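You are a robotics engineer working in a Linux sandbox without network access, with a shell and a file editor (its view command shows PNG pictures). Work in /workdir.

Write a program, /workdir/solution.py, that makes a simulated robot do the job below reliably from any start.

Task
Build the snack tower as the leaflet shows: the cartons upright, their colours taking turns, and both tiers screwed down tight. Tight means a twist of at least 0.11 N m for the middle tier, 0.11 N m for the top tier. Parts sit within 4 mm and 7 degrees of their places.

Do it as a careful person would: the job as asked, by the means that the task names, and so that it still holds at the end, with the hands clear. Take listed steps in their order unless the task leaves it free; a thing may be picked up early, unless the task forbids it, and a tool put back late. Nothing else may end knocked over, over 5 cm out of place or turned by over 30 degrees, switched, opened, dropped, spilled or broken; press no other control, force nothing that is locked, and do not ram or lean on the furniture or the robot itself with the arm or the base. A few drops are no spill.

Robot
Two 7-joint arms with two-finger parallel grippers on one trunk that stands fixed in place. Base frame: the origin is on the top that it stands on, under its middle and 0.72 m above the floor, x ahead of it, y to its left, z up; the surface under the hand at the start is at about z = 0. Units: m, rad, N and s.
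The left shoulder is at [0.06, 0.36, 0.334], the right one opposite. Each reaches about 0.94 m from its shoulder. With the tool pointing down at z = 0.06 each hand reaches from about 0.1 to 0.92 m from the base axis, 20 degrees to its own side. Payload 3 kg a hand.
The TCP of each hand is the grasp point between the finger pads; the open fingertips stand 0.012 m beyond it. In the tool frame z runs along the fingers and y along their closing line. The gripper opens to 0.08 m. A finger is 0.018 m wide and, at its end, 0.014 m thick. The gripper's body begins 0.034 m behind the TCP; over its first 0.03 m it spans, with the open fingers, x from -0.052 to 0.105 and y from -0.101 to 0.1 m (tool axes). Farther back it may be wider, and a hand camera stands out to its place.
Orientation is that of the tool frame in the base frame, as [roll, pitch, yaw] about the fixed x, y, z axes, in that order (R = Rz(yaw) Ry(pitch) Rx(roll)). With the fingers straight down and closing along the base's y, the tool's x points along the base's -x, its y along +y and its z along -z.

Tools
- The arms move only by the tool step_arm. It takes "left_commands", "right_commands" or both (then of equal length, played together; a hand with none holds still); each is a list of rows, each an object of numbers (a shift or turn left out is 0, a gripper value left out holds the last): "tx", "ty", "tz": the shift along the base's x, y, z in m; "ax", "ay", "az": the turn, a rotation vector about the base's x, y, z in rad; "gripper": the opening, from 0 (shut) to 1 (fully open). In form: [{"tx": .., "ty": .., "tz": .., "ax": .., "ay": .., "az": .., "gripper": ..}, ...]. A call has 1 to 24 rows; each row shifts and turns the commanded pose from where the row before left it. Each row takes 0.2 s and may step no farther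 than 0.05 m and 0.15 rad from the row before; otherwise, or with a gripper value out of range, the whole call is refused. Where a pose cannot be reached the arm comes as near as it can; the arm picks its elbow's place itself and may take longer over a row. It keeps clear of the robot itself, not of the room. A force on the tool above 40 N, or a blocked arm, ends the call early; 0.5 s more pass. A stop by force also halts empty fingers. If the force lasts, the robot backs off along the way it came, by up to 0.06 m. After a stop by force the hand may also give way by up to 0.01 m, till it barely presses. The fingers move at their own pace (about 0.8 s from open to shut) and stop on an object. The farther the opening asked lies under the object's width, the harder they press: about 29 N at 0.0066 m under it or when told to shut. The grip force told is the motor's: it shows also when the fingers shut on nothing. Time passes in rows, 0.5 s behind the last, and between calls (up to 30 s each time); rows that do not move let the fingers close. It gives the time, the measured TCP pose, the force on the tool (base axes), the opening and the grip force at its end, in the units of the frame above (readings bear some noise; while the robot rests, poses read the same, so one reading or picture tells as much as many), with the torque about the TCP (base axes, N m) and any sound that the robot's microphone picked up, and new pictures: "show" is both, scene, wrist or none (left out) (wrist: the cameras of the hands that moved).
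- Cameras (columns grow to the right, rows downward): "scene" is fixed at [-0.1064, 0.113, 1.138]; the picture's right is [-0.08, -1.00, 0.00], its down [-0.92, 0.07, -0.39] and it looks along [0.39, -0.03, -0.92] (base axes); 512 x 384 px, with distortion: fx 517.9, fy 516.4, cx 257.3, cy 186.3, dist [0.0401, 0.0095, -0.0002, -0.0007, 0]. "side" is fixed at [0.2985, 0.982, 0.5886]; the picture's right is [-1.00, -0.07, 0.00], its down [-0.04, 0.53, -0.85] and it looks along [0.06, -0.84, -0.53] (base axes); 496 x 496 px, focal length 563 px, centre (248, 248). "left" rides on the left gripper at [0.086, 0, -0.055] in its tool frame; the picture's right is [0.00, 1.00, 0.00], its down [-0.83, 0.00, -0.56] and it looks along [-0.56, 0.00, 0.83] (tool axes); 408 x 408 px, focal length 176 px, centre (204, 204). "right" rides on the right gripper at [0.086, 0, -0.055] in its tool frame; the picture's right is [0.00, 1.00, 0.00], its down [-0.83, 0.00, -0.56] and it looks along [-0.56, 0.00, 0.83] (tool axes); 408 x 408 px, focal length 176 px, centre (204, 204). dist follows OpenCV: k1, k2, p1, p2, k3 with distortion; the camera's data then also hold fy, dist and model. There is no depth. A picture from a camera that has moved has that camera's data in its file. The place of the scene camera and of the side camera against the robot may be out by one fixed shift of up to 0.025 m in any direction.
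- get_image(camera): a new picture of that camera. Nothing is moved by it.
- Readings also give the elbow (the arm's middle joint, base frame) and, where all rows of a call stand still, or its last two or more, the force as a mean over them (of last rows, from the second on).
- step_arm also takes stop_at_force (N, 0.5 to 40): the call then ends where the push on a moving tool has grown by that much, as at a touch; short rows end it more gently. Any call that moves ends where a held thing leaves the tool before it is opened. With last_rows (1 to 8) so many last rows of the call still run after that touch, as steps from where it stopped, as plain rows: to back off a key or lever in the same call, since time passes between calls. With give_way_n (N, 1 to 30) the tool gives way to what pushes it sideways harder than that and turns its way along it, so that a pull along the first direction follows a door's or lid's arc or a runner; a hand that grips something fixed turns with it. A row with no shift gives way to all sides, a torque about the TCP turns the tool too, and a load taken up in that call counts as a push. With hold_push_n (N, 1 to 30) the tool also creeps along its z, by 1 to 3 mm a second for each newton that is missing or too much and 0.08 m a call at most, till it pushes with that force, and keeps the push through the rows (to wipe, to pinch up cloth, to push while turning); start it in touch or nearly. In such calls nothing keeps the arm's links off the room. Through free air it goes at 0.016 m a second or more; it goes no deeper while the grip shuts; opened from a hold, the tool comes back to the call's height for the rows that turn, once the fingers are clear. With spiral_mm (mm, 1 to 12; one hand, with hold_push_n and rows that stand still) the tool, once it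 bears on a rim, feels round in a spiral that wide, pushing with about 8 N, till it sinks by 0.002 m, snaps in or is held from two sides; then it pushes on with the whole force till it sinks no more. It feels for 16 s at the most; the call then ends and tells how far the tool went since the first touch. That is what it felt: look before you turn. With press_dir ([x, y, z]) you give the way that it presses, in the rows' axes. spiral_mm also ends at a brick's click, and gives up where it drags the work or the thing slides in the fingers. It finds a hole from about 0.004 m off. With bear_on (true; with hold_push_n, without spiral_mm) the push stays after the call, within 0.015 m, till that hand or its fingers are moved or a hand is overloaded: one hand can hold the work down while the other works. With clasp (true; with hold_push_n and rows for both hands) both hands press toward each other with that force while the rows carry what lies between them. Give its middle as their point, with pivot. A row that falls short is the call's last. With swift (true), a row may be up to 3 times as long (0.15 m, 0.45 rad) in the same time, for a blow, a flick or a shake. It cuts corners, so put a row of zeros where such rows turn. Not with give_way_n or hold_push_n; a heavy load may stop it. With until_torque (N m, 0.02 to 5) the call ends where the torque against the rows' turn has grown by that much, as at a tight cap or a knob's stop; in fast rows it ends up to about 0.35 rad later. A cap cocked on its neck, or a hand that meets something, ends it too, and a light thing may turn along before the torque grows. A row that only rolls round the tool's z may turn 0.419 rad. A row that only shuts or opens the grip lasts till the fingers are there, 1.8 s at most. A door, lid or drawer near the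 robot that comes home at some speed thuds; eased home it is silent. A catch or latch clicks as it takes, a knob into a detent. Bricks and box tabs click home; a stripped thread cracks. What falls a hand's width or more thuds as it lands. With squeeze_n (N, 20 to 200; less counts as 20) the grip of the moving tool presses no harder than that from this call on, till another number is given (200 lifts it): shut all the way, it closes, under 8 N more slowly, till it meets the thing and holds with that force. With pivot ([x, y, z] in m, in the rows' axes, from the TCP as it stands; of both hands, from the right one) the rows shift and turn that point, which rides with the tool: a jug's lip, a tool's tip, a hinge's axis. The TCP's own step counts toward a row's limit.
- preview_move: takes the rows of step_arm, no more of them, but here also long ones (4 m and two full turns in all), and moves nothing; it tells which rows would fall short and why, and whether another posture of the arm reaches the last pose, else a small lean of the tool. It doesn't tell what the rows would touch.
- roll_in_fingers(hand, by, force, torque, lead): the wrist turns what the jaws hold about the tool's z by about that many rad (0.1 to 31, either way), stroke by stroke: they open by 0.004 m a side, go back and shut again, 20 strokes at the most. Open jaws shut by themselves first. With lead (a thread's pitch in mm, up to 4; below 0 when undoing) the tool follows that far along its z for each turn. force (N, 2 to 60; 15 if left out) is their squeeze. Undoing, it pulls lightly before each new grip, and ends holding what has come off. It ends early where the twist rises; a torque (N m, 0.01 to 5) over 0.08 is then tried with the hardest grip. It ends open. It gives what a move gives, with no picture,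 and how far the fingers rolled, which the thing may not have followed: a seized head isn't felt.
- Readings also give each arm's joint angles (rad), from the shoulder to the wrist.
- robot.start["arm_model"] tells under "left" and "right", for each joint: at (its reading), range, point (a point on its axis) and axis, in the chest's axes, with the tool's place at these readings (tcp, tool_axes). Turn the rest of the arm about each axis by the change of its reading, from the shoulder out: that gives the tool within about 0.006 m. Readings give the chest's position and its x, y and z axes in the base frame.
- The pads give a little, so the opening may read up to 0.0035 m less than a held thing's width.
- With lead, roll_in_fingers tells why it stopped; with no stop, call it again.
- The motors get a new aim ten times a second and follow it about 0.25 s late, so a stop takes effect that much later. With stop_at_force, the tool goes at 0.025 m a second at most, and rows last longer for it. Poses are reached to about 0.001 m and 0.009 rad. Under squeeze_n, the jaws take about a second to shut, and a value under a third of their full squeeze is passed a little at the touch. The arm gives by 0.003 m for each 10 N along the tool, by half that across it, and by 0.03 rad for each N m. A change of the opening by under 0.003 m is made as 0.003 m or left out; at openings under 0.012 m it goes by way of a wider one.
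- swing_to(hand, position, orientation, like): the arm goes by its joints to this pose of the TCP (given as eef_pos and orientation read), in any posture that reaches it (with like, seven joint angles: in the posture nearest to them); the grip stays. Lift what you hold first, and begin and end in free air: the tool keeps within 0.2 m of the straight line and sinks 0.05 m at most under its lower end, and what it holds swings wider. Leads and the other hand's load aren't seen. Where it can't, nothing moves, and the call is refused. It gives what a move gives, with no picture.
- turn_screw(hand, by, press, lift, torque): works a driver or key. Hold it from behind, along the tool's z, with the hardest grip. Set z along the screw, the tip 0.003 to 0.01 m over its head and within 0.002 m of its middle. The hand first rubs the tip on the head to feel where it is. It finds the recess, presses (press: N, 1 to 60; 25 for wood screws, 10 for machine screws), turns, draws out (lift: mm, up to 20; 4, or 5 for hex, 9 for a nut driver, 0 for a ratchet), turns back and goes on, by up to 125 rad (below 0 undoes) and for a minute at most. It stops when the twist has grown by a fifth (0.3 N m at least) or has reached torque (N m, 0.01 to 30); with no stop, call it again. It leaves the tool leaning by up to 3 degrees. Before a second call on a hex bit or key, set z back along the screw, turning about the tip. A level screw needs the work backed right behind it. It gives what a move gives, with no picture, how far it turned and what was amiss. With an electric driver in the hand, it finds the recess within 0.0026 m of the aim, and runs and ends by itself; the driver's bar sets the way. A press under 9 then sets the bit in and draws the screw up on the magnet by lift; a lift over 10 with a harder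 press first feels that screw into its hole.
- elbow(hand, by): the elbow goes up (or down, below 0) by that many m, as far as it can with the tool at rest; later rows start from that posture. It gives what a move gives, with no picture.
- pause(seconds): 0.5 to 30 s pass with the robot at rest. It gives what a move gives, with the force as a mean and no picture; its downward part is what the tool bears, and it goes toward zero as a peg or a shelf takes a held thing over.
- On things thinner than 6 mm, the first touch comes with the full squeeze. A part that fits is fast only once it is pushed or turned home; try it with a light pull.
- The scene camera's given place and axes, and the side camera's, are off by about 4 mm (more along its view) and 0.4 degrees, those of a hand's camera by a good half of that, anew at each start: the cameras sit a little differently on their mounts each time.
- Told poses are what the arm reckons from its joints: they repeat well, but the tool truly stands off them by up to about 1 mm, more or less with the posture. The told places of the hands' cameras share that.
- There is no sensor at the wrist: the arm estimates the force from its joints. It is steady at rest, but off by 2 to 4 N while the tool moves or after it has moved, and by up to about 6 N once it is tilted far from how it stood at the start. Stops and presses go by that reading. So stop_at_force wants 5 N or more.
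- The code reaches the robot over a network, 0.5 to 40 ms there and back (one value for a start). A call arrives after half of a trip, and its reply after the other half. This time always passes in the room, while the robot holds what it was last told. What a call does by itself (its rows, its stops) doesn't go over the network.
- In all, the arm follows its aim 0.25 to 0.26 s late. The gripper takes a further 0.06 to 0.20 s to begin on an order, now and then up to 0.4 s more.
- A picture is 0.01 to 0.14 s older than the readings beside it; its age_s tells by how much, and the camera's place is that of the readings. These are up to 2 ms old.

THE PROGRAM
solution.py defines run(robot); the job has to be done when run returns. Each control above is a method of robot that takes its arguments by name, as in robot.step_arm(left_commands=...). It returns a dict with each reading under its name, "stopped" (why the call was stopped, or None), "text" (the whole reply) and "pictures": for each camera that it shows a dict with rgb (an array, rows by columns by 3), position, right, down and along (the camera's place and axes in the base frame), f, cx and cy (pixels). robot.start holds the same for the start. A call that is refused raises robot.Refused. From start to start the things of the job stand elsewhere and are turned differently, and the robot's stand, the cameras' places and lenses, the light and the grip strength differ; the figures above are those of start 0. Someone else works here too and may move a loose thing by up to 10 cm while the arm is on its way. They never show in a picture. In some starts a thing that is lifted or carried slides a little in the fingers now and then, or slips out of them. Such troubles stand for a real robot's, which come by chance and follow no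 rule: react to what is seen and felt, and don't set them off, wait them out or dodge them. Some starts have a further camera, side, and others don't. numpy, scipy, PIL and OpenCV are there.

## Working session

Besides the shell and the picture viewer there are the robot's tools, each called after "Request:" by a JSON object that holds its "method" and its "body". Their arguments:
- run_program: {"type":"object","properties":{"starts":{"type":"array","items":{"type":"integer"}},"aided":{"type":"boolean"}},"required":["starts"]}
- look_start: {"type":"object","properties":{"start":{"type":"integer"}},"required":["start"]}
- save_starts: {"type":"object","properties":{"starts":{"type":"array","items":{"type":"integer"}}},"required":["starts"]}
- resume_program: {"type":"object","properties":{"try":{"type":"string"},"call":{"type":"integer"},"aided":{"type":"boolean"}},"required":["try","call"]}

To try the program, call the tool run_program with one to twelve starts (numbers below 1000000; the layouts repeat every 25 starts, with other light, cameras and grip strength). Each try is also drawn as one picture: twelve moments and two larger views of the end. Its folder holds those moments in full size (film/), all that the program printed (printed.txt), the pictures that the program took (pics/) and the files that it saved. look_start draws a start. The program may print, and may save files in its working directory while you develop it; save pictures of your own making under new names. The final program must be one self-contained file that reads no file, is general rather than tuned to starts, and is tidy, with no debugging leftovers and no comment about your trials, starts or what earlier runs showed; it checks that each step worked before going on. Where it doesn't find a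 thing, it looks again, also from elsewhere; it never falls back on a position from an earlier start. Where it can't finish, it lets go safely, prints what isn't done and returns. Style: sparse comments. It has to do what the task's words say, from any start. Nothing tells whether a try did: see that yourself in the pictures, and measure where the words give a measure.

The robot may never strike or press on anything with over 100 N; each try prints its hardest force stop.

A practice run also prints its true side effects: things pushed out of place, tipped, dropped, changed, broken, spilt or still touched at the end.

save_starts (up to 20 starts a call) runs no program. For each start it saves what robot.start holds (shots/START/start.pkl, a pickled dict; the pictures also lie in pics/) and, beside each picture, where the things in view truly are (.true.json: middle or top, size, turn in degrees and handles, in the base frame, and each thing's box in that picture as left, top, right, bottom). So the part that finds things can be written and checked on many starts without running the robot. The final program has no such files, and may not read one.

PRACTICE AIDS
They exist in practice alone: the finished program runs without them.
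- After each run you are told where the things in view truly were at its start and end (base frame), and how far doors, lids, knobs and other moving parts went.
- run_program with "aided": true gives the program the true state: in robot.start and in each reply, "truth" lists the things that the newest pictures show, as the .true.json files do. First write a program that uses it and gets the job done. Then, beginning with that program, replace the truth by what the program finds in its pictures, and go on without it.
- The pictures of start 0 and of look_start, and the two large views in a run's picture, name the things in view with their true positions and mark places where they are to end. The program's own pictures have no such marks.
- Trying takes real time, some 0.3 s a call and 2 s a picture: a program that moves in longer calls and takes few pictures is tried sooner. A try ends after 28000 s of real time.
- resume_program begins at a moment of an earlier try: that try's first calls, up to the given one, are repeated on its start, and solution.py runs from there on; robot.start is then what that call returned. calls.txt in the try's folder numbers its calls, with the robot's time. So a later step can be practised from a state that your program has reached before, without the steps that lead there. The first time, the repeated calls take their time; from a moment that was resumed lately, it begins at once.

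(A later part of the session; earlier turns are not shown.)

```bash
cd /workdir && cat src/s7_scene.py
```

```text
# ---------------------------------------------------------------- the scene and what to do next

COUNTS = {'base': 1, 'hoop': 1, 'middle': 1, 'top': 1, 'holder': 1, 'parts board': 1, 'carton board': 1,
          'side table': 1, 'leaflet': 1, 'teal': 3, 'red': 3, 'pink': 2, 'yellow': 2, 'lollipop': 3}
# The parts of a step, what carries them, their seats on it, and how far above a seat they enter and are let go.
Step = namedtuple('Step', 'kinds carrier seats entry release')
STEPS = (Step(('red', 'teal'), 'base', raised(BASE_POCKETS, BIG[2] / 2), POCKET_DEPTH, 0.0),
         Step(('hoop',), 'base', around(6) @ at(z=0.032) @ rz(np.pi), 0.076, 0.0745),
         Step(('middle',), 'base', at(z=[BASE_SEAT]), SCREW, 0.0045),
         Step(('pink', 'yellow'), 'middle', raised(MIDDLE_POCKETS, SMALL[2] / 2), POCKET_DEPTH, 0.0),
         Step(('top',), 'middle', at(z=[MIDDLE_SEAT]), SCREW, 0.0045),
         Step(('lollipop',), 'top', raised(HOLES, STICK - HOLE_DEPTH), HOLE_DEPTH, 0.007))
STEP_OF = {kind: step for step in STEPS for kind in step.kinds}
FLOORS = {'base': 0.0, 'middle': BASE_SEAT, 'top': BASE_SEAT + MIDDLE_SEAT}


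def merged(things):
    """One shape of several things, in the frame of the first."""
    shape, edges, count = Shape(things[0].shape.solids), [], 0
    for thing in things:
        T, e = inv(things[0].T) @ thing.T, thing.shape.edges.copy()
        e['p'], e['owner'] = apply(T, e['p']), e['owner'] + count
        for name in ('tangent', 'a', 'b'):
            e[name] = e[name] @ axes(T).T
        edges.append(e)
        count += len(thing.shape.solids)
    shape.solids, shape.edges = moved(solids_of(things), inv(things[0].T)), np.concatenate(edges)
    shape.radius = norm(shape.edges['p']).max() + HEAD
    return shape


class Scene:
    def __init__(self):
        self.things, self.mishaps = [], []

    def of(self, *kinds):
        return [thing for thing in self.things if thing.kind in kinds]

    def tower(self):
        return self.of('base') + [thing for thing in self.things if thing.seated]

    def loose(self, kinds=STEP_OF):
        return [thing for thing in self.of(*kinds) if not thing.seated and not thing.doubted]

    def in_doubt(self):
        return [thing for thing in self.things if thing.doubted]

    def missing(self):
        counts = {kind: count - sum(not thing.doubted for thing in self.of(kind)) for kind, count in COUNTS.items()}
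        return {kind: count for kind, count in counts.items() if count}

    def undone(self, kind):
        return COUNTS[kind] - sum(thing.seated and thing.tight for thing in self.of(kind))

    def step(self):
        return next((step for step in STEPS if any(map(self.undone, step.kinds))), None)

    def due(self):
        return [thing for thing in self.of(*self.step().kinds) if not (thing.seated and thing.tight)] if self.step() else []

    def start_afresh(self):
        self.mishaps = []
        for thing in self.things:
            thing.times_set_aside = 0
        for thing in self.due():
            thing.doubted, thing.views = True, []

    def solids(self, *without):
        return solids_of([thing for thing in self.things if thing not in without and not thing.doubted])

    def left_edge(self):
        if self.of('side table'):
            return self.of('side table')[0].T[1, 3]
        ys = [thing.T[1, 3] for thing in self.things]
        return (max(ys) + min(ys) + TABLE_WIDTH) / 2

    def obstacles(self, *without):
        """What a hand has to keep clear of; lollipops in their holes give way a little."""
        things = [grown(thing.solids, -0.003 * (thing.seated and thing.kind == 'lollipop'))
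                  for thing in self.things if thing not in without]
        return join(room_solids(self.left_edge()), *things)

    def ground(self, points):
        height = np.zeros(points.shape[:-1])
        for board in self.of('parts board', 'carton board'):
            local = np.abs((points - pos(board.T)) @ axes(board.T))
            height = np.maximum(height, BOARD * (local < board.shape.solids['half'][0])[..., :2].all(-1))
        return height

    # Keeping up with the pictures

    def candidates(self, kind, wanted, views):
        others, height = self.solids(), 0.07 * (1 + sum(thing.kind in FLOORS for thing in self.tower()))
        if kind in CARTONS or kind == 'lollipop':
            return find_painted(kind, wanted, views, others, max(height, 0.14))
        if kind == 'hoop':
            return [find_hoop(views, others, self.free_seats(kind))]
        return [(find_round if kind in FLOORS else find_straight)(kind, views, others)]

    def find_missing(self, views, held=None):
        if len(self.tower()) > 1 and any(thing.doubted and thing.kind in FLOORS for thing in self.tower()):
            self.find_tower(views, outline_matches('base', views, join(), 0, [0], count=1)[0] @ around(60))
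        for kind, wanted in self.missing().items():
            for thing in self.candidates(kind, wanted, views):
                if thing.quality > (0.45 if thing.shape.radius < 0.15 else 0.25):
                    stale = sorted((old for old in self.of(kind) if old.doubted), key=lambda old: norm(pos(old.T - thing.T)))
                    for old in stale[:1]:
                        thing.times_set_aside = old.times_set_aside
                        thing.false_alarms = (old.false_alarms + 1) * (norm(pos(old.T - thing.T)) < 0.005)
                    self.things = [old for old in self.things if old not in stale[:1]] + [thing]
        for thing in [thing for kind in STEP_OF for thing in self.loose([kind]) if thing is not held]:
            self.read_print(thing)
            self.try_seat(thing)

    def read_print(self, thing):
        if thing.kind in CARTONS:
            evidence = print_evidence(thing, thing.views, self.solids(thing)) + thing.right_way_up
            thing.T, thing.right_way_up = thing.T @ ry(np.pi * (evidence < 0)), min(abs(evidence), 0.15)

    def find_tower(self, views, guesses):
        tower = self.tower()
        shape, others = merged(tower), self.solids(*tower)
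        views = best_views(views, pos(guesses[0]), 3)
        T = max((fit_pose(shape, T, views, others, (4, 2), weight=LEVEL) for T in guesses), key=lambda fit: fit[1])[0]
        T, quality = fit_pose(shape, T, views, others, weight=LEVEL)
        if quality > 0.45:
            self.set_pose(tower[0], T)
            for thing in tower:
                thing.doubted, thing.views = False, list(views)

    def settle_tier(self, tier, view):
        """Finds how a tier and the tower under it are turned after the screwing."""
        seat = STEP_OF[tier.kind].seats[0]
        tier.seated, tier.views, tier.T = False, [view], self.carrier(tier.kind).T @ seat
        self.find_tower([view], self.of('base')[0].T @ rz(np.arange(-40, 11, 5) * DEG))
        for _ in range(2):
            tier.T = with_best_heading(tier)
            self.refine(tier, view)
        tier.seated, tier.T = True, placed(level(tier.T), pos(self.carrier(tier.kind).T @ seat))

    def check(self, view, *without):
        """Doubts the things that a new view should show but doesn't."""
        for thing in self.things:
            lost = thing.doubted and not thing.views
            if lost or thing in without or thing.shape.radius > 0.15 or norm(pos(thing.T - view.T)) > 0.38:
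                continue
            others = self.solids(thing)
            if len(open_edges(view, thing.shape, thing.T, others, 9999)['p']) > 0.2 * len(thing.shape.edges):
                quality = fit_pose(thing.shape, thing.T, [view], others, (4, 2), weight=spread_of(0.001, 0.03))[1]
                thing.false_alarms += thing.doubted and quality >= 0.55
                thing.doubted = quality < (0.55 if thing.doubted else 0.3 / 2 ** thing.false_alarms)
                thing.views = thing.views[-5:] + [view] * (quality > 0.45)

    def refine(self, thing, view=None):
        """Fits a thing to its views, to the latest alone if it has shifted since the others."""
        def fit(views, windows):
            if thing in self.tower():
                prior = raised(thing.T, FLOORS[thing.kind] - thing.T[2, 3])
                return fit_pose(thing.shape, thing.T, views, others, windows, prior, LEVEL)
            main = thing.solids[:1]
            gap = main['T'][0, 2, 3] - extent(main, UP[None, None])[0, 0] - self.ground(pos(thing.T))
            gap = min([gap] + [off[2] for off in pos(thing.T - self.free_seats(thing.kind)) if norm(off) < 0.008], key=abs)
            weight = spread_of((0.02, 0.02, 0.0005), 0.05) if abs(gap) < 0.0035 else spread_of(0.005, 0.1)
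            return fit_pose(thing.shape, thing.T, views, others, windows, raised(thing.T, -gap * (abs(gap) < 0.0035)), weight)

        others = self.solids(thing)
        if view:
            if len(open_edges(view, thing.shape, thing.T, others, 9999)['p']) < 20:
                return
            T, quality = fit([view], (7, 4, 2.5, 1.5))
            thing.doubted = quality < 0.4
            if thing.doubted:
                return
            shifted = differ(T, thing.T, 0.0025, 0.08)
            thing.views = [old for old in thing.views if old is not view and not shifted][-3:] + [view]
            self.set_pose(thing, T)
        T, thing.quality = fit(thing.views, (2.5, 1.5, 1.5))
        self.set_pose(thing, T)
        if thing.kind == 'hoop':
            thing.T = with_best_heading(thing)

    def set_pose(self, thing, T):
        if thing in self.tower():
            shift = raised(level(T), FLOORS[thing.kind] - T[2, 3]) @ inv(thing.T)
            for part in self.tower():
                part.T = shift @ part.T
        else:
            thing.T = level(T) if thing.kind not in CARTONS and lean(T) < 2 * DEG else T

    # Seats

    def carrier(self, kind):
        return self.of(STEP_OF[kind].carrier)[0]

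    def free_seats(self, kind):
        """The seats that a kind of part may take next: colours take turns, and the bow goes before a red carton."""
        step = STEP_OF.get(kind)
        if not step or not any(thing.kind == step.carrier for thing in self.tower()):
            return np.zeros((0, 4, 4))
        seats = self.carrier(kind).T @ step.seats
        free = np.ones(len(seats), bool)
        for thing in self.tower():
            apart = np.arange(len(seats)) - norm(pos(seats @ at(y=-0.06 * (kind == 'hoop')) - thing.T)).argmin()
            if thing.kind in step.kinds:
                free &= (apart != 0) & ((kind not in CARTONS) | (apart % 2 == (thing.kind != kind)))
            if (kind, thing.kind) == ('hoop', 'red'):
                free &= apart % 2 == 0
        return seats[free]

    def try_seat(self, thing):
        for seat in self.free_seats(thing.kind):
            error = inv(seat) @ thing.T
            turned = thing.kind in CARTONS and abs(error[1, 0]) > 0.11
            high = error[2, 3] - 0.005 * (thing.kind in TIERS)
            if norm(pos(error)[:2]) < (0.007 if thing.kind == 'lollipop' else 0.0045) and -0.008 < high < 0.004:
                if lean(error) < (10 if thing.kind == 'lollipop' else 6) * DEG and not turned:
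                    thing.seated, thing.T = True, seat @ rz(heading(error) * (thing.kind not in CARTONS))

    # Choosing a move

    def station(self, thing, grasps, poses, plays, costs=0.0, without=()):
        return Station(thing.kind, grasps, poses, self.obstacles(thing, *without), plays, costs, self.mishaps)

    def source(self, thing, T=None, without=()):
        T = thing.T if T is None else T
        if thing.kind == 'lollipop':
            return self.station(thing, lollipop_grasps(T, self.ground), T[None], PICK_PLAY, without=without)
        return self.station(thing, GRASPS[thing.kind], alike(thing.kind, T), PICK_PLAY, without=without)

    def grasp_cost(self, thing, T=None, without=(), most=7):
        source = self.source(thing, T, without)
        move = best_move(thing, source, source, most)
        return move.cost if move else np.inf

    def to_seat(self, thing, source, most=np.inf):
        seats = self.free_seats(thing.kind)
        seats = seats[clearance(moved(thing.shape.solids, seats), self.solids(thing, *self.tower())) > 0.001]
        if STEP_OF[thing.kind] is not self.step() or not len(seats):
            return None
        G, poses = source.grasps['T'], alike(thing.kind, raised(seats, STEP_OF[thing.kind].release))
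        if thing.kind in TIERS:
            costs = np.where(G[:, 2, 2] < -0.997, 0, np.inf)
        elif thing.kind == 'lollipop':
            # A hand keeps to its own side and begins with the far hole.
            leftward = poses[:, 1, :3] @ G[:, :3, 2].T + 100 * (poses[:, 1, 3:] - poses[:, 1, 3].mean())
            unsure = (source.grasps['spare'] > 0.001) | (source.grasps['width'] < HEAD)
            costs = np.where(unsure, np.inf, [leftward - leftward.min(), leftward.max() - leftward])
        else:
            # The foot has to show in the hand's camera.
            costs = 2 * np.maximum(G[:, 2, 0], 0) + np.where(G[:, 2, 0] > 0.6, np.inf, 0)
        move = best_move(thing, source, self.station(thing, source.grasps, poses, PUT_PLAY, costs), most)
        return move and move._replace(purpose='seat')

    def regrip(self, tier):
        grasps = GRASPS[tier.kind][GRASPS[tier.kind]['T'][:, 2, 2] < -0.997]
        station = self.station(tier, grasps, alike(tier.kind, tier.T), PICK_PLAY)
        move = best_move(tier, station, station)
        return move and move._replace(purpose='tighten')

    def free_spots(self, thing, count=7):
        span = 0.05 if thing.kind == 'lollipop' else thing.shape.radius
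        spots = np.stack(mesh(np.arange(0.22, 0.6, 0.02), self.left_edge() - np.arange(0.12, TABLE_WIDTH - 0.15, 0.02), [0]), 1)
        heights = self.ground(spots[:, None] + (span + 0.004) * around(12)[:, :3, 0])
        spots = (spots + heights[:, :1] * UP)[np.ptp(heights, axis=1) == 0]
        others = self.obstacles(thing, *self.of('parts board', 'carton board', 'side table'))[1:]
        room = clearance(moved(drum(span, 0, 0.12), at(*spots.T)), others, 0.09)
        radius = np.min([norm((spots - pos(T))[:, :2]) for T in SHOULDER.values()], 0)
        costs = 15 * (0.09 - room) + norm(spots - pos(thing.T)) + 10 * np.maximum(0.33 - radius, 0)
        costs, chosen = costs + 50 * (room < 0.005), []
        for k in np.argsort(costs):
            if len(chosen) < count and (norm(spots[chosen] - spots[k]) > 0.09).all():
                chosen.append(k)
        return spots[chosen], np.where(costs < 50, costs, np.inf)[chosen]

    def rests(self, thing, grasps, upright=False):
        """A station of poses at free spots; lying ones cost more where the hand can't lean over their top end."""
        stances = [np.eye(4)]
        if thing.kind in CARTONS:
            stances += [] if upright else list(rx(np.pi / 2) @ around(4))
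            stances = [raised(T, np.abs(T[2, :3]) @ CARTONS[thing.kind] / 2) for T in stances]
        if thing.kind == 'lollipop':
            stances = [at(0.02, 0, HEAD) @ ry(82.2 * DEG) @ rz(np.arctan2(thing.T[2, 1], -thing.T[2, 0]))]
        spots, costs = self.free_spots(thing)
        poses = (at(*spots.T)[:, None, None] @ around(12)[:, None] @ np.array(stances)).reshape(-1, 4, 4)
        leaning = at(*pos(poses).T) @ rz(np.arctan2(poses[:, 1, 2], poses[:, 0, 2])) @ at(0.03, 0, 0.03) @ ry(0.8) @ DOWN
        hemmed_in = clearance(moved(join(SHUT_HAND[6:], ball((0, 0, -0.24), 0.1)), leaning), self.obstacles(thing)) < 0.003
        reach = np.min([np.abs(norm(pos(leaning @ inv(FLANGE) - T)) - 0.5) for T in SHOULDER.values()], 0)
        costs = np.repeat(costs, 12 * len(stances)) + (lean(poses) > 1) * (3 + 4 * hemmed_in + 15 * np.maximum(reach - 0.1, 0))
        return self.station(thing, grasps, poses, PUT_PLAY, costs[:, None])

    def aside(self, thing, source):
        """A move to a free spot, if possible to one from which the thing can go on toward its seat."""
        target, moves = self.rests(thing, source.grasps), []
        while len(moves) < 6 and (move := best_move(thing, source, target)):
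            onward = self.source(thing, move.end.T)
            if STEP_OF[thing.kind] is not self.step() or self.to_seat(thing, onward, 4.5):
                return move
            moves.append((move, onward))
            target.ban(move.end.T)
        for move, onward in moves:
            if best_move(thing, onward, self.rests(thing, onward.grasps, upright=True)):
                return move
        return moves[0][0] if moves else None

    def push(self, thing):
        """A straight push with shut fingers to where the thing is easier to grasp."""
        best, lengths = Move(thing, None, None, 20), np.arange(1, 21) * 0.01
        ways = rz(np.arctan2(thing.T[1, 2], thing.T[0, 2])) @ around(24)
        for way in ways[5:20] if thing.kind == 'lollipop' else ways:
            poses = at(*(lengths[:, None] * way[:3, 0]).T) @ thing.T
            room = clearance(moved(thing.shape.solids[:1], raised(poses, 0.002)), self.obstacles(thing))
            stops = [k for k in (2, 4, 7, 11, 15, 19) if (room > -np.minimum(0.05 * lengths, 0.003) - 0.001)[:k + 1].all()]
            pushers = pusher_poses(thing, way, self.ground(pos(thing.T))) if stops else []
            source = len(pushers) and self.station(thing, pushers, thing.T[None], PUSH_PLAY)
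            if not source or not best_move(thing, source, source):
                continue
            for k in stops:
                move = best_move(thing, source, self.station(thing, pushers, poses[k:k + 1], PUSH_PLAY), best.cost - 15 * lengths[k])
                if move and source.spaces[HANDS.index(move.end.hand)].line(move.start.q, move.end.tool, SHUT_HAND) is not None:
                    cost = move.cost + 15 * lengths[k]
                    open_air = clearance(ball(pos(raised(poses[k], 0.1)), 0)[None], source.solids, 0.1)[0]
                    cost += min(self.grasp_cost(thing, poses[k], most=min(7, best.cost - cost)), 13 - 60 * open_air)
                    best = min(best, move._replace(cost=cost, purpose='push'), key=lambda move: move.cost)
        return best if best.start else None

    def roll(self, lollipop):
        """A stroke over the head that rolls it round the stick's end, toward where it is easier to grasp."""
        T, best = lollipop.T, Move(lollipop, None, None, 30)
        end = at(*pos(T @ at(z=-STICK)))
        for sense in (1, -1):
            way = rz(np.arctan2(T[1, 2], T[0, 2]) + sense * 96 * DEG)
            poses, to_go = end @ rz(sense * 0.11 * np.arange(1, 15)) @ inv(end) @ T, np.inf
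            room = clearance(moved(lollipop.shape.solids[:1], raised(poses, 0.003)), self.obstacles(lollipop))
            for k, rolled in enumerate(poses[np.minimum.accumulate(room) > -0.001][1::2]):
                lying = raised(rolled, self.ground(pos(rolled)) + HEAD - rolled[2, 3])
                to_go = min(to_go, 1.5 * k + self.grasp_cost(lollipop, lying, most=min(7, to_go - 1.5 * k)))
            for slant in np.array([0, 15, -15, 30, -30, 40, 52]) * DEG:
                rollers, extra = roller_poses(T, way @ ry(slant)), to_go + 4 * abs(slant)
                strokes = at(*pos(way @ ry(slant / 2) @ at([0, 0.03])).T)
                ends = [self.station(lollipop, rollers, stroke @ T[None], PUSH_PLAY) for stroke in strokes]
                if move := best_move(lollipop, *ends, best.cost - extra):
                    best = move._replace(cost=move.cost + extra, purpose='roll')
        return best if best.start else None

    def burden(self, thing):
        """How much of the other loose things lies or leans on this one."""
        others = [other for other in self.loose() if other is not thing]
        covered = clearance(moved(thing.shape.solids, raised(thing.T, np.array([0.01, 0.03]))), solids_of(others)).min() < -0.003
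        slanted = [other for other in others if other.kind in CARTONS and np.abs(other.T[2, :3]).max() < 0.99]
        return 9 * covered + 2 * (clearance(thing.solids[None], solids_of(slanted))[0] < 0.003)

    def next_move(self):
        due = sorted(self.due(), key=self.burden)
        if due[0].seated:
            return self.regrip(due[0])
        sources = {thing: self.source(thing) for thing in due}
        moves = [self.to_seat(thing, sources[thing]) for thing in due]
        best = min(filter(None, moves), default=None,
                   key=lambda move: move.cost + self.burden(move.thing) - 1.5 * (lean(move.thing.T) > 0.5))
        if best and best.cost + self.burden(best.thing) < 6.5:
            return best
        for thing in due:
            if self.burden(thing) < 9 and np.isfinite(self.grasp_cost(thing)) and thing.times_set_aside < 2:
                if move := self.aside(thing, sources[thing]):
                    return move
        return best or next(filter(None, map(self.make_room, due)), None)

    def make_room(self, thing):
        """A move that frees a thing: of a neighbour if those are what is in the way, else a push."""
        hemmed_in = self.burden(thing) >= 9 or not np.isfinite(self.grasp_cost(thing))
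        around_it = thing.solids if hemmed_in else solids_of(self.tower())
        near = {other: clearance(around_it[None], other.solids, 0.1)[0] for other in self.loose() if other is not thing}
        near = [other for other in sorted(near, key=near.get) if near[other] < 0.1 and other.times_set_aside < 3]
        if np.isfinite(self.grasp_cost(thing, without=near)):
            for other in sorted(near, key=lambda other: np.isinf(self.grasp_cost(thing, without=[other]))):
                if move := self.aside(other, self.source(other)):
                    return move
        move = hemmed_in and (thing.kind == 'lollipop' and self.roll(thing) or self.push(thing))
        return move or self.aside(thing, self.source(thing))
```

```bash
cd /workdir && cat hooks.py e_loll.py lg.sh sm.sh ma.sh build.py mkexp.py
```

```text
# ---- development hooks
import os as _os, time as _time, pickle as _pickle, traceback as _tb
np.set_printoptions(precision=4, suppress=True, linewidth=200)
_f = open('out.txt', 'w'); _J = []; _N = [0, 0]; _T0 = _time.time()
def _log(*a):
    _f.write(' '.join(map(str, a)) + '\n'); _f.flush()
def _mm(v): return '(' + ' '.join(f'{x*1000:.1f}' for x in v[:3]) + ('|' + ' '.join(f'{x/DEG:.1f}' for x in v[3:]) if len(v) > 3 else '') + ')'
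def _centre(t): return apply(t.T, np.array([{'base': (0, 0, .062), 'middle': (0, 0, .039), 'top': (0, 0, .0175), 'hoop': (0, -.0066, .011), 'lollipop': (0, 0, -.0275)}.get(t.kind, (0, 0, 0))], float))[0]
def _err(t):
    c = [g for g in (_J[0].arms.reading.get('truth') or []) if t.kind in g['name'] and 'centre' in g]
    if not c: return ''
    g = min(c, key=lambda g: norm(_centre(t) - g['centre'])); return f"err{_mm(_centre(t) - g['centre'])} tilt {lean(t.T)/DEG:.1f}/{g.get('tilt')}"
def _wrap(cls, name, before=None, after=None):
    old = getattr(cls, name)
    def new(self, *a, **k):
        t0 = _time.process_time(); m = before(self, *a, **k) if before else None
        r = old(self, *a, **k)
        if after: after(self, r, m, _time.process_time() - t0, *a, **k)
        return r
    setattr(cls, name, new)
def _call(self, r, m, dt, name, **k):
    _N[0] += 1; R = self.reading
    if name == 'get_image': return
    h = k.get('hand') or ('left' if 'left_commands' in k else 'right')
    if name == 'swing_to': x = f"dq {np.abs(self.q(h) - k['like']).max():.2f} e{_mm(pos(self.told(h)) - k['position'])} q{self.q(h).round(1)}"
    elif name == 'step_arm':
        rows = k[h + '_commands']; w = np.array([sum(r_.get(n, 0) for r_ in rows) for n in ('tx', 'ty', 'tz', 'ax', 'ay', 'az')])
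        x = f"n{len(rows)} " + (f"g{rows[0]['gripper']*80:.1f}" if 'gripper' in rows[0] else f"by{_mm(w)}") + f" e{_mm(offset(self.told(h), nudged(m[h], w)))} F{R[h + '_ft_force']} Tz {R[h + '_torque'][2]}"
    else: x = str(k)
    _log(f"   {_N[0]} {R['time_s']} {name[:4]} {h[0]} {x} z{R[h+'_eef_pos'][2]*1000:.1f} w{self.width(h)*1000:.1f}", ('STOP ' + r[10:70]) if r else '')
_wrap(Arms, 'call', lambda s, *a, **k: {h: s.told(h) for h in HANDS}, _call)
def _pic(self, r, m, dt, hand):
    _N[1] += 1; r[1].n = _N[1]; r[1].truth = self.reading.get('truth')
    _pickle.dump(dict(pic=r[0], hand=hand, state={k: v for k, v in self.reading.items() if k != 'pictures'}, blockers=r[1].blockers, skew=self.skew[hand]), open(f'v{_N[1]}.pkl', 'wb'))
_wrap(Arms, 'picture', None, _pic)
def _snap(tag):
    j = _J[0]
    _pickle.dump(dict(things=[dict({k: v for k, v in vars(t).items() if k not in ('views', 'shape')}, views=[v.n for v in t.views], held=t is j.held) for t in j.scene.things], skew=j.arms.skew, hold=j.hold, grasp=j.grasp, hand=j.hand, mishaps=j.scene.mishaps, q={h: j.arms.q(h) for h in HANDS}), open(f'{tag}.pkl', 'wb'))
def _look(self, r, m, dt, target=None, hand=None):
    o = [f'  look v{r.n} {dt:.1f}s']
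    if self.held: o.append(f"hold q{self.held.quality:.2f} {_mm(offset(self.hold @ self.grasp['T'], np.eye(4)))} {_err(self.held)};")
    if target: o.append(f"{target.kind} q{target.quality:.2f} d{_mm(offset(target.T, m))} {_err(target)};")
    o += [f'DOUBT {t.kind}{pos(t.T).round(2)}' for t in self.scene.things if t.doubted]
    _log(*o); _snap(f's{r.n}')
_wrap(Job, 'look', lambda s, target=None, hand=None: target and target.T, _look)
def _mv(m): return 'None' if not m else f"{m.purpose} {m.thing.kind}{pos(m.thing.T).round(3)} lean {lean(m.thing.T)/DEG:.0f} -> {pos(m.end.T).round(3)} lean {lean(m.end.T)/DEG:.0f} {m.end.hand} cost {m.cost:.1f} w{m.end.grasp['width']*1000:.0f} tilt " + (f"{180-lean(m.start.tool)/DEG:.0f}/" if not isinstance(m.start, InHand) else '') + f"{180-lean(m.end.tool)/DEG:.0f}"
_wrap(Scene, 'next_move', None, lambda s, r, m, dt: _log('MOVE', _mv(r), f'[{dt:.1f}s] real {_time.time()-_T0:.0f}'))
_wrap(Job, 'plan_put', None, lambda s, r, m, dt, *a, **k: _log(' PUT', _mv(r), f'[{dt:.1f}s]'))
_wrap(Scene, 'find_missing', lambda s, *a, **k: list(s.things), lambda s, r, m, dt, *a, **k: (_log(f' FOUND [{dt:.1f}s]', *[f'{t.kind}{pos(t.T).round(2)} q{t.quality:.2f}' + ' seated' * t.seated for t in s.things if t not in m], 'missing', s.missing()), _snap(f'f{_N[1]}')))
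_wrap(Scene, 'try_seat', lambda s, t: t.T, lambda s, r, m, dt, t: t.seated and _log(' SEATED', t.kind, _mm(offset(m, t.T))))
_fhl = fit_held_lollipop
def fit_held_lollipop(T, v, b):
    F = _fhl(T, v, b); R = F.T; s = _J[0]; s.held.T = R; t = s.arms.reading.get('truth'); s.arms.reading['truth'] = v[-1].truth
    _log(f"  stick {[x.n for x in v + b]} d{_mm(offset(R, T))} q{F.quality:.2f} tip{_mm(pos((R - T) @ at(z=-STICK)))} shifts {[_mm(pos(x.T - x.tool @ MOUNT @ s.arms.skew[OTHER[s.hand]])) for x in v]} {_err(s.held)}"); [_snap(f's{x.n}') for x in v]; s.arms.reading['truth'] = t
    return F
_adv = Job.advance
def _advance(self):
    if _os.path.exists('/workdir/STOP') or _time.time() - _T0 > _LIMIT: raise RuntimeError('dev time limit')
    try: return _adv(self)
    except Setback as e: _log('SETBACK', e); raise
_bld = Job.build
def _build(self):
    try: _bld(self)
    except Exception: _log('CRASH', _tb.format_exc()); raise
Job.build = _build
Job.advance = _advance
_wrap(Job, '__init__', lambda s, r: _J.append(s))
_run = run
def run(robot):
    try: _run(robot)
    except Exception: _log('CRASH', _tb.format_exc()); print('CRASH', _tb.format_exc()[-300:])
    _snap('end'); _log('END', [t.kind for t in _J[0].scene.tower()], f'real {_time.time()-_T0:.0f} cpu {_time.process_time():.0f}')
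def _restore(robot, run, tag):
    j = Job(robot); d = _pickle.load(open(f'/workdir/runs/{run}/{tag}.pkl', 'rb'))
    for t in d['things']:
        th = Thing(t['kind'], t['T']); th.__dict__.update({k: v for k, v in t.items() if k != 'held'}); th.tight |= th.kind not in TIERS; th.views = []; j.scene.things.append(th)
        if t['held']: j.held = th
    j.arms.skew, j.hold, j.settled_hold, j.grasp, j.hand = d['skew'], d['hold'], d['hold'], d['grasp'], d['hand']
    for h in HANDS: j.arms.picture(h)
    return j
def _tr(j, name): return [(t['centre'], t.get('tilt'), t.get('yaw'), t.get('foot_top_z')) for t in j.arms.reading['truth'] if name in t['name']]
def _run(robot):
    j=Job(robot); j.survey(); sc=j.scene
    def nm():
        for t in sc.loose(['lollipop']):
            if t.times_set_aside: continue
            m=(np.isfinite(sc.grasp_cost(t)) and sc.burden(t)<9 and sc.aside(t,sc.source(t))) or sc.make_room(t)
            if m:
                _log('MOVE',_mv(m),'spare',m.start.grasp['spare'].round(3),'yaw',round(np.arctan2(m.thing.T[1,2],m.thing.T[0,2])/DEG)); return m
    sc.next_move=nm; pp=j.plan_put; j.plan_put=lambda seat: pp(False)
    for _ in range(22):
        try:
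            if not j.advance(): break
        except Setback as e:
            sc.mishaps+=[j.aim] if j.aim else []
            if j.held and (SLIPPED in str(e)): j.lose_held()
#!/bin/bash
# lg.sh run [pattern to start from] [n lines] [v]
f=runs/$1/out.txt
if [ "$4" = v ]; then sed -n "/${2:-.}/,\$p" $f | cut -c1-200 | head -${3:-60}; else sed -n "/${2:-.}/,\$p" $f | grep -v '^   ' | cut -c1-200 | head -${3:-60}; fi
#!/bin/bash
cd /workdir; for d in runs/$1_start*; do echo -n "${d#runs/}: aside $(grep -c 'PUT aside' $d/out.txt) push $(grep -c 'MOVE push' $d/out.txt) $(grep END $d/out.txt | grep -o 'real.*') |"; grep -h 'SETBACK\|CRASH' $d/out.txt | cut -c8-40 | sort | uniq -c | tr -s ' \n' ' '; echo; done
#!/bin/bash
# ma.sh seed layouts...
export OMP_NUM_THREADS=1; cd /workdir; s=$1; shift
echo "$@" | tr ' ' '\n' | xargs -P2 -I{} sh -c "timeout 560 python mock.py {} $s | tail -1 | sed \"s/'HIT \(base\|middle\|top\|parts board\)',\? \?//g; s/'//g\""
for l in "$@"; do echo -n "$l: "; grep -h 'SETBACK\|CRASH' runs/m$l/out.txt | cut -c8-40 | sort | uniq -c | tr -s ' \n' ' '; echo; done
import glob,sys
s=''.join(open(f).read() for f in sorted(glob.glob('/workdir/src/s[0-9]*.py')))
if len(sys.argv)>1: s+=open('/workdir/hooks.py').read()+f'_LIMIT = {sys.argv[1]}\n'
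open('/workdir/solution.py','w').write(s); compile(s,'solution.py','exec'); print(len(s.splitlines()),'lines')
import glob,sys
s=''.join(open(f).read() for f in sorted(glob.glob('/workdir/src/s[0-9]*.py')))+open('/workdir/hooks.py').read()+'_LIMIT = 3000\n'+sys.stdin.read()
open('/workdir/solution.py','w').write(s); compile(s,'solution.py','exec')
```

```bash
cd /workdir && ./lg.sh 025_start3 'MOVE roll' 48 v; cat src/s5_arm.py
```

```text
MOVE roll lollipop[ 0.265 -0.383  0.018] lean 83 -> [ 0.236 -0.376  0.018] lean 83 left cost 4.9 w0 tilt 0/0 spare -0.008 yaw -97
   20 29.8 swin l dq 0.04 e(-0.1 -0.0 -0.2) q[ 1.1  1.   0.3  1.1 -0.3  1.1 -2. ] z146.9 w80.1 
   21 33.7 step l n1 g0.0 e(-0.2 -0.2 -0.3|-0.1 0.0 0.0) F[1.4, 1.0, 2.2] Tz -0.05 z146.6 w0.0 
  look v13 0.1s lollipop q0.87 d(0.1 0.1 0.2|-0.7 0.1 0.1) err(0.4 1.0 0.0) tilt 82.5/82;
   23 34.9 swin l dq 0.04 e(-0.5 -0.2 0.1) q[ 1.1  1.1  0.3  1.  -0.3  1.  -2. ] z57.8 w0.0 
  look v14 0.1s lollipop q0.85 d(0.0 0.1 0.3|-0.2 -0.0 -0.2) err(0.6 1.1 0.3) tilt 82.4/82;
   25 37.1 step l n8 by(0.6 0.4 -14.7|-0.1 -0.2 -0.2) e(0.5 -0.0 -0.2|0.1 0.2 0.2) F[-0.5, -0.3, 2.7] Tz 0.08 z42.9 w0.0 
   26 38.6 step l n5 by(-0.5 0.0 -5.8|-0.1 -0.2 -0.2) e(0.3 -0.4 3.7|-0.3 -0.2 -0.3) F[-0.8, 0.5, 8.1] Tz 0.03 z40.8 w0.0 
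   27 41.7 step l n13 by(-29.2 7.0 -1.5|0.0 0.0 0.0) e(0.7 0.7 -4.2|0.2 -0.1 0.0) F[0.7, 1.0, 0.9] Tz 0.04 z35.1 w0.0 
   28 42.6 step l n2 by(0.0 0.0 6.0|0.0 0.0 0.0) e(0.1 -0.1 0.5|-0.1 0.0 0.1) F[1.3, 0.7, 0.5] Tz 0.01 z41.6 w0.0 
   29 43.4 step l n1 g0.0 e(-0.1 0.0 -0.3|0.0 0.0 0.0) F[1.3, 0.7, 0.6] Tz 0.02 z41.3 w0.0 
   30 44.3 step l n2 by(-0.1 0.0 15.0|0.0 0.0 0.0) e(-0.0 0.6 0.7|0.0 0.0 0.0) F[0.9, 1.4, 0.9] Tz -0.05 z57.0 w0.0 
   31 47.4 step l n8 by(-1.0 -1.2 90.5|0.0 0.2 0.4) e(-0.0 -0.2 -0.8|-0.1 -0.3 0.1) F[0.4, 0.1, 1.3] Tz -0.12 z146.7 w0.0 
   32 48.2 step l n2 by(-15.4 4.9 9.5|1.1 1.7 4.6) e(15.0 -5.0 -9.8|-1.1 -1.7 -4.7) F[0.4, 0.0, 1.3] Tz -0.13 z146.4 w0.0 
SETBACK a swing fell short: None
   33 49.1 step l n2 by(-15.0 5.0 9.8|1.1 1.7 4.6) e(15.0 -5.0 -9.7|-1.1 -1.7 -4.6) F[0.4, 0.0, 1.3] Tz -0.13 z146.5 w0.0 
SETBACK a swing fell short: None
   34 49.9 step l n2 by(-15.0 5.0 9.7|1.1 1.7 4.6) e(15.0 -5.0 -9.7|-1.1 -1.7 -4.6) F[0.4, 0.1, 1.3] Tz -0.13 z146.5 w0.0 
SETBACK a swing fell short: None
   35 50.8 step l n2 by(-15.0 5.0 9.7|1.1 1.7 4.6) e(15.0 -5.0 -9.7|-1.1 -1.7 -4.6) F[0.4, 0.1, 1.3] Tz -0.13 z146.5 w0.0 
SETBACK a swing fell short: None
   36 51.6 step l n2 by(-15.0 5.0 9.7|1.1 1.7 4.6) e(15.0 -5.0 -9.7|-1.1 -1.7 -4.6) F[0.4, 0.0, 1.3] Tz -0.13 z146.5 w0.0 
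SETBACK a swing fell short: None
   37 52.5 step l n2 by(-15.0 5.0 9.7|1.1 1.7 4.6) e(15.0 -5.0 -9.7|-1.1 -1.7 -4.6) F[0.4, 0.1, 1.4] Tz -0.13 z146.5 w0.0 
SETBACK a swing fell short: None
   38 53.4 step l n2 by(-15.0 5.0 9.7|1.1 1.7 4.6) e(15.0 -5.0 -9.7|-1.1 -1.7 -4.6) F[0.5, 0.1, 1.3] Tz -0.13 z146.5 w0.0 
SETBACK a swing fell short: None
   39 54.2 step l n2 by(-15.0 5.0 9.7|1.1 1.7 4.6) e(15.0 -5.0 -9.7|-1.1 -1.7 -4.6) F[0.4, 0.0, 1.4] Tz -0.13 z146.5 w0.0 
SETBACK a swing fell short: None
   40 55.1 step l n2 by(-15.0 5.0 9.7|1.1 1.7 4.6) e(15.0 -5.0 -9.7|-1.1 -1.7 -4.6) F[0.5, 0.0, 1.4] Tz -0.13 z146.5 w0.0 
SETBACK a swing fell short: None
   41 56.0 step l n2 by(-15.0 5.0 9.7|1.1 1.7 4.6) e(15.0 -5.0 -9.7|-1.1 -1.7 -4.6) F[0.4, 0.1, 1.3] Tz -0.13 z146.5 w0.0 
SETBACK a swing fell short: None
   42 56.8 step l n2 by(-15.0 5.0 9.7|1.1 1.7 4.6) e(15.0 -5.0 -9.7|-1.1 -1.7 -4.6) F[0.4, 0.1, 1.3] Tz -0.13 z146.5 w0.0 
SETBACK a swing fell short: None
   43 57.7 step l n2 by(-15.0 5.0 9.7|1.1 1.7 4.6) e(15.0 -5.0 -9.7|-1.1 -1.7 -4.6) F[0.5, 0.1, 1.4] Tz -0.14 z146.5 w0.0 
SETBACK a swing fell short: None
   44 58.5 step l n2 by(-15.0 5.0 9.7|1.1 1.7 4.6) e(15.0 -5.0 -9.7|-1.1 -1.7 -4.6) F[0.4, 0.1, 1.4] Tz -0.13 z146.5 w0.0 
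SETBACK a swing fell short: None
   45 59.4 step l n2 by(-15.0 5.0 9.7|1.1 1.7 4.6) e(15.0 -5.0 -9.7|-1.1 -1.7 -4.6) F[0.4, 0.1, 1.4] Tz -0.13 z146.5 w0.0 
SETBACK a swing fell short: None
   46 60.3 step l n2 by(-15.0 5.0 9.7|1.1 1.7 4.6) e(15.0 -5.0 -9.7|-1.1 -1.7 -4.6) F[0.4, 0.1, 1.4] Tz -0.13 z146.5 w0.0 
SETBACK a swing fell short: None
   47 61.1 step l n2 by(-15.0 5.0 9.7|1.1 1.7 4.6) e(15.0 -5.0 -9.7|-1.1 -1.7 -4.6) F[0.4, 0.1, 1.4] Tz -0.14 z146.5 w0.0 
SETBACK a swing fell short: None
   48 62.0 step l n2 by(-15.0 5.0 9.7|1.1 1.7 4.6) e(15.0 -5.0 -9.7|-1.1 -1.7 -4.6) F[0.5, 0.1, 1.4] Tz -0.13 z146.5 w0.0 
SETBACK a swing fell short: None
   49 62.9 step l n2 by(-15.0 5.0 9.7|1.1 1.7 4.6) e(15.0 -5.0 -9.7|-1.1 -1.7 -4.6) F[0.5, 0.1, 1.4] Tz -0.13 z146.5 w0.0 


# ---------------------------------------------------------------- arm kinematics

HANDS = ('left', 'right')
OTHER = {'left': 'right', 'right': 'left'}
SHOULDER = {'left': at(0.06, 0.36, 0.334), 'right': at(0.06, -0.36, 0.334)}
SENSE = {'left': np.array([-1, 1, -1, 1, -1, 1, -1]), 'right': np.ones(7)}
LOWEST = np.array([-2.862, -1.728, -2.862, 0.105, -2.862, -0.576, -3.648])
HIGHEST = np.array([2.862, 1.728, 2.862, 3.037, 2.862, 3.124, 2.077])
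UPPER_ARM, FOREARM, WRIST, FLANGE = at(0.0825, 0, 0.316), at(-0.0825, 0, 0.384), at(-0.088), at(z=0.207)
LINK_BALLS = np.array([
    (0, 0, -0.01, -0.11, 0.06), (0, 0, -0.045, -0.055, 0.06), (0, 0, -0.075, 0, 0.06), (0, 0, -0.02, 0, 0.06),
    (1, 0, 0.03, 0, 0.06), (1, 0, 0.075, 0, 0.06), (1, 0, 0.045, 0.055, 0.06), (1, 0, 0.01, 0.115, 0.06),
    (1, 0, 0, 0.17, 0.06), (2, 0, 0, 0.22, 0.058), (2, 0.02, 0.01, 0.27, 0.058), (2, 0.0825, 0.058, 0.316, 0.058),
    (3, 0, 0, 0, 0.06), (3, 0, -0.058, 0, 0.06), (3, -0.0625, -0.01, 0.049, 0.06), (3, -0.0825, 0, 0.094, 0.06),
    (4, 0, 0, -0.22, 0.06), (4, 0, 0.04, -0.17, 0.055), (4, 0, 0.08, -0.12, 0.04), (4, 0, 0.09, -0.065, 0.04),
    (4, 0, 0.075, 0, 0.058), (5, 0, 0.01, 0, 0.06), (5, -0.044, 0, 0, 0.058), (5, -0.088, 0, -0.035, 0.056),
    (5, -0.088, 0, 0.02, 0.052)])
FIRST_FOREARM_BALL = 16
POLE = join(drum(0.05, 0, 1.0), block((0, 0.09), (-0.025, 0.025), (0, 0.2)), block((-0.1, 0.07), (-0.15, 0.15), (0.75, 1)))
FOOT = {hand: moved(join(block((-0.154, 0.03), (-0.095, 0.095), (0, 0.03)), drum(0.071, 0, 0.39),
                         grown(drum(0.001, 0.06, 0.16), 0.096)), T @ at(z=-0.334))
        for hand, T in SHOULDER.items()}
PARKED, READY = np.array([0, -0.65, 0, 1.85, 0, 1.6, 0]), np.array([0, -0.4, 0, 2.35, 0, 1.2, 0])


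def link_frames(hand, q):
    """The frames of the seven links and of the tool, for rows of joint angles."""
    T, frames = SHOULDER[hand], []
    for k, angle in enumerate((q * SENSE[hand]).T):
        T = T @ {3: UPPER_ARM, 4: FOREARM, 6: WRIST}.get(k, np.eye(4)) @ turn(2 - k % 2, angle)
        frames.append(T)
    return np.stack(frames + [T @ FLANGE], -3)


def tool_at(hand, q):
    return link_frames(hand, q)[..., 7, :, :]


def arm_solids(hand, q, carried=join()):
    frames = link_frames(hand, q)
    balls = np.zeros((len(q), len(LINK_BALLS)), SOLID)
    balls['T'] = frames[:, LINK_BALLS[:, 0].astype(int)] @ at(*LINK_BALLS[:, 1:4].T)
    balls['grow'] = LINK_BALLS[:, 4]
    return join(balls, moved(carried, frames[:, 7]))


def joint_margin(q):
    return np.minimum(q - LOWEST, HIGHEST - q).min(-1)


def awkwardness(q):
    crowded = np.maximum(0.45 - np.minimum(q - LOWEST, HIGHEST - q), 0)
    return (5 * dot(crowded, crowded) + 0.5 * q[..., 2] ** 2 + 0.1 * q[..., 0] ** 2 + 0.12 * q[..., 4] ** 2
            + 3 * np.maximum(1.1 - q[..., 3], 0) ** 2)


def postures(hand, T):
    """Joint angles that put the tool at a pose, the least awkward first."""
    q7 = np.arange(LOWEST[6] + 0.12, HIGHEST[6] - 0.12, 0.06) * SENSE[hand][6]
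    wrist = inv(SHOULDER[hand]) @ T @ inv(FLANGE) @ rz(-q7) @ inv(WRIST)
    upper, fore = pos(UPPER_ARM), pos(FOREARM)
    with np.errstate(invalid='ignore'):
        bend = np.arccos((norm(pos(wrist)) ** 2 - upper @ upper - fore @ fore) / (2 * norm(upper) * norm(fore)))
        q4 = bend + np.arccos(unit(upper) @ unit(fore))
        u, v = -(upper @ axes(ry(q4))) - fore, pos(inv(wrist))
        q6 = np.arctan2(-v[:, 0], v[:, 2]) + np.arccos(u[:, 2] / np.hypot(v[:, 0], v[:, 2])) * [[1], [-1]]
        q5 = np.arctan2(0, u[:, 0]) - np.arctan2(v[:, 1], np.cos(q6) * v[:, 0] + np.sin(q6) * v[:, 2])
        R = wrist @ ry(-q6) @ rz(-q5) @ ry(-q4)
        side = np.array([1, -1])[:, None, None]
        q = np.stack(np.broadcast_arrays(np.arctan2(side * R[..., 1, 2], side * R[..., 0, 2]), side * lean(R),
                                         np.arctan2(side * R[..., 2, 1], -side * R[..., 2, 0]), q4,
                                         (q5 + np.pi) % (2 * np.pi) - np.pi, (q6 + 2) % (2 * np.pi) - 2, q7), -1)
        q = q.reshape(-1, 7) * SENSE[hand]
        q = q[(joint_margin(q) > 0.12) & (q[:, 3] > 0.65) & (np.abs(q[:, 2]) < 1.6)]
    return q[np.argsort(awkwardness(q))]


def jacobian(hand, q, aim):
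    frames = link_frames(hand, q)
    spin = frames[np.arange(7), :3, 2 - np.arange(7) % 2] * SENSE[hand][:, None]
    return np.hstack([cross(spin, pos(frames[7]) - pos(frames[:7])), spin]), offset(aim, frames[7])


def follow(hand, q, goal, step=0.02):
    """The postures along a straight move of the tool by the least joint motion, or None."""
    T = tool_at(hand, q)
    way = offset(goal, T)
    count = int(max(norm(way[:3]) / step, norm(way[3:]) / 0.2)) + 1
    path = [q]
    for k in range(count):
        aim = nudged(T, way * (k + 1) / count)
        for _ in range(2 if k < count - 1 else 3):
            J, error = jacobian(hand, q, aim)
            q = q + J @ np.linalg.solve(J.T @ J + 1e-6 * np.eye(6), error)
        cramped = joint_margin(q) < min(0.09, joint_margin(path[0]) - 0.01) or q[3] < 0.6
        if cramped or norm(error) > 0.01 or np.abs(q - path[-1]).max() > 0.35:
            return None
        path.append(q)


def eased(hand, start, goal):
    """A posture near another that brings the tool close to a pose, leaning it where the joints ask for that."""
    q, weight = start, 1 / np.array([0.01, 0.01, 0.005, 0.1, 0.1, 0.1]) ** 2
    for _ in range(8):
        J, error = jacobian(hand, q, goal)
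        back = np.clip(q, LOWEST + 0.2, HIGHEST - 0.2) - q
        step = np.linalg.solve(J * weight @ J.T + np.diag(4 + 600 * (back != 0)), J * weight @ error + 4 * (start - q) + 600 * back)
        q = np.clip(q + step / max(1, np.abs(step).max() / 0.3), LOWEST + 0.1, HIGHEST - 0.1)
        if np.abs(step).max() < 0.02:
            break
    return q
```

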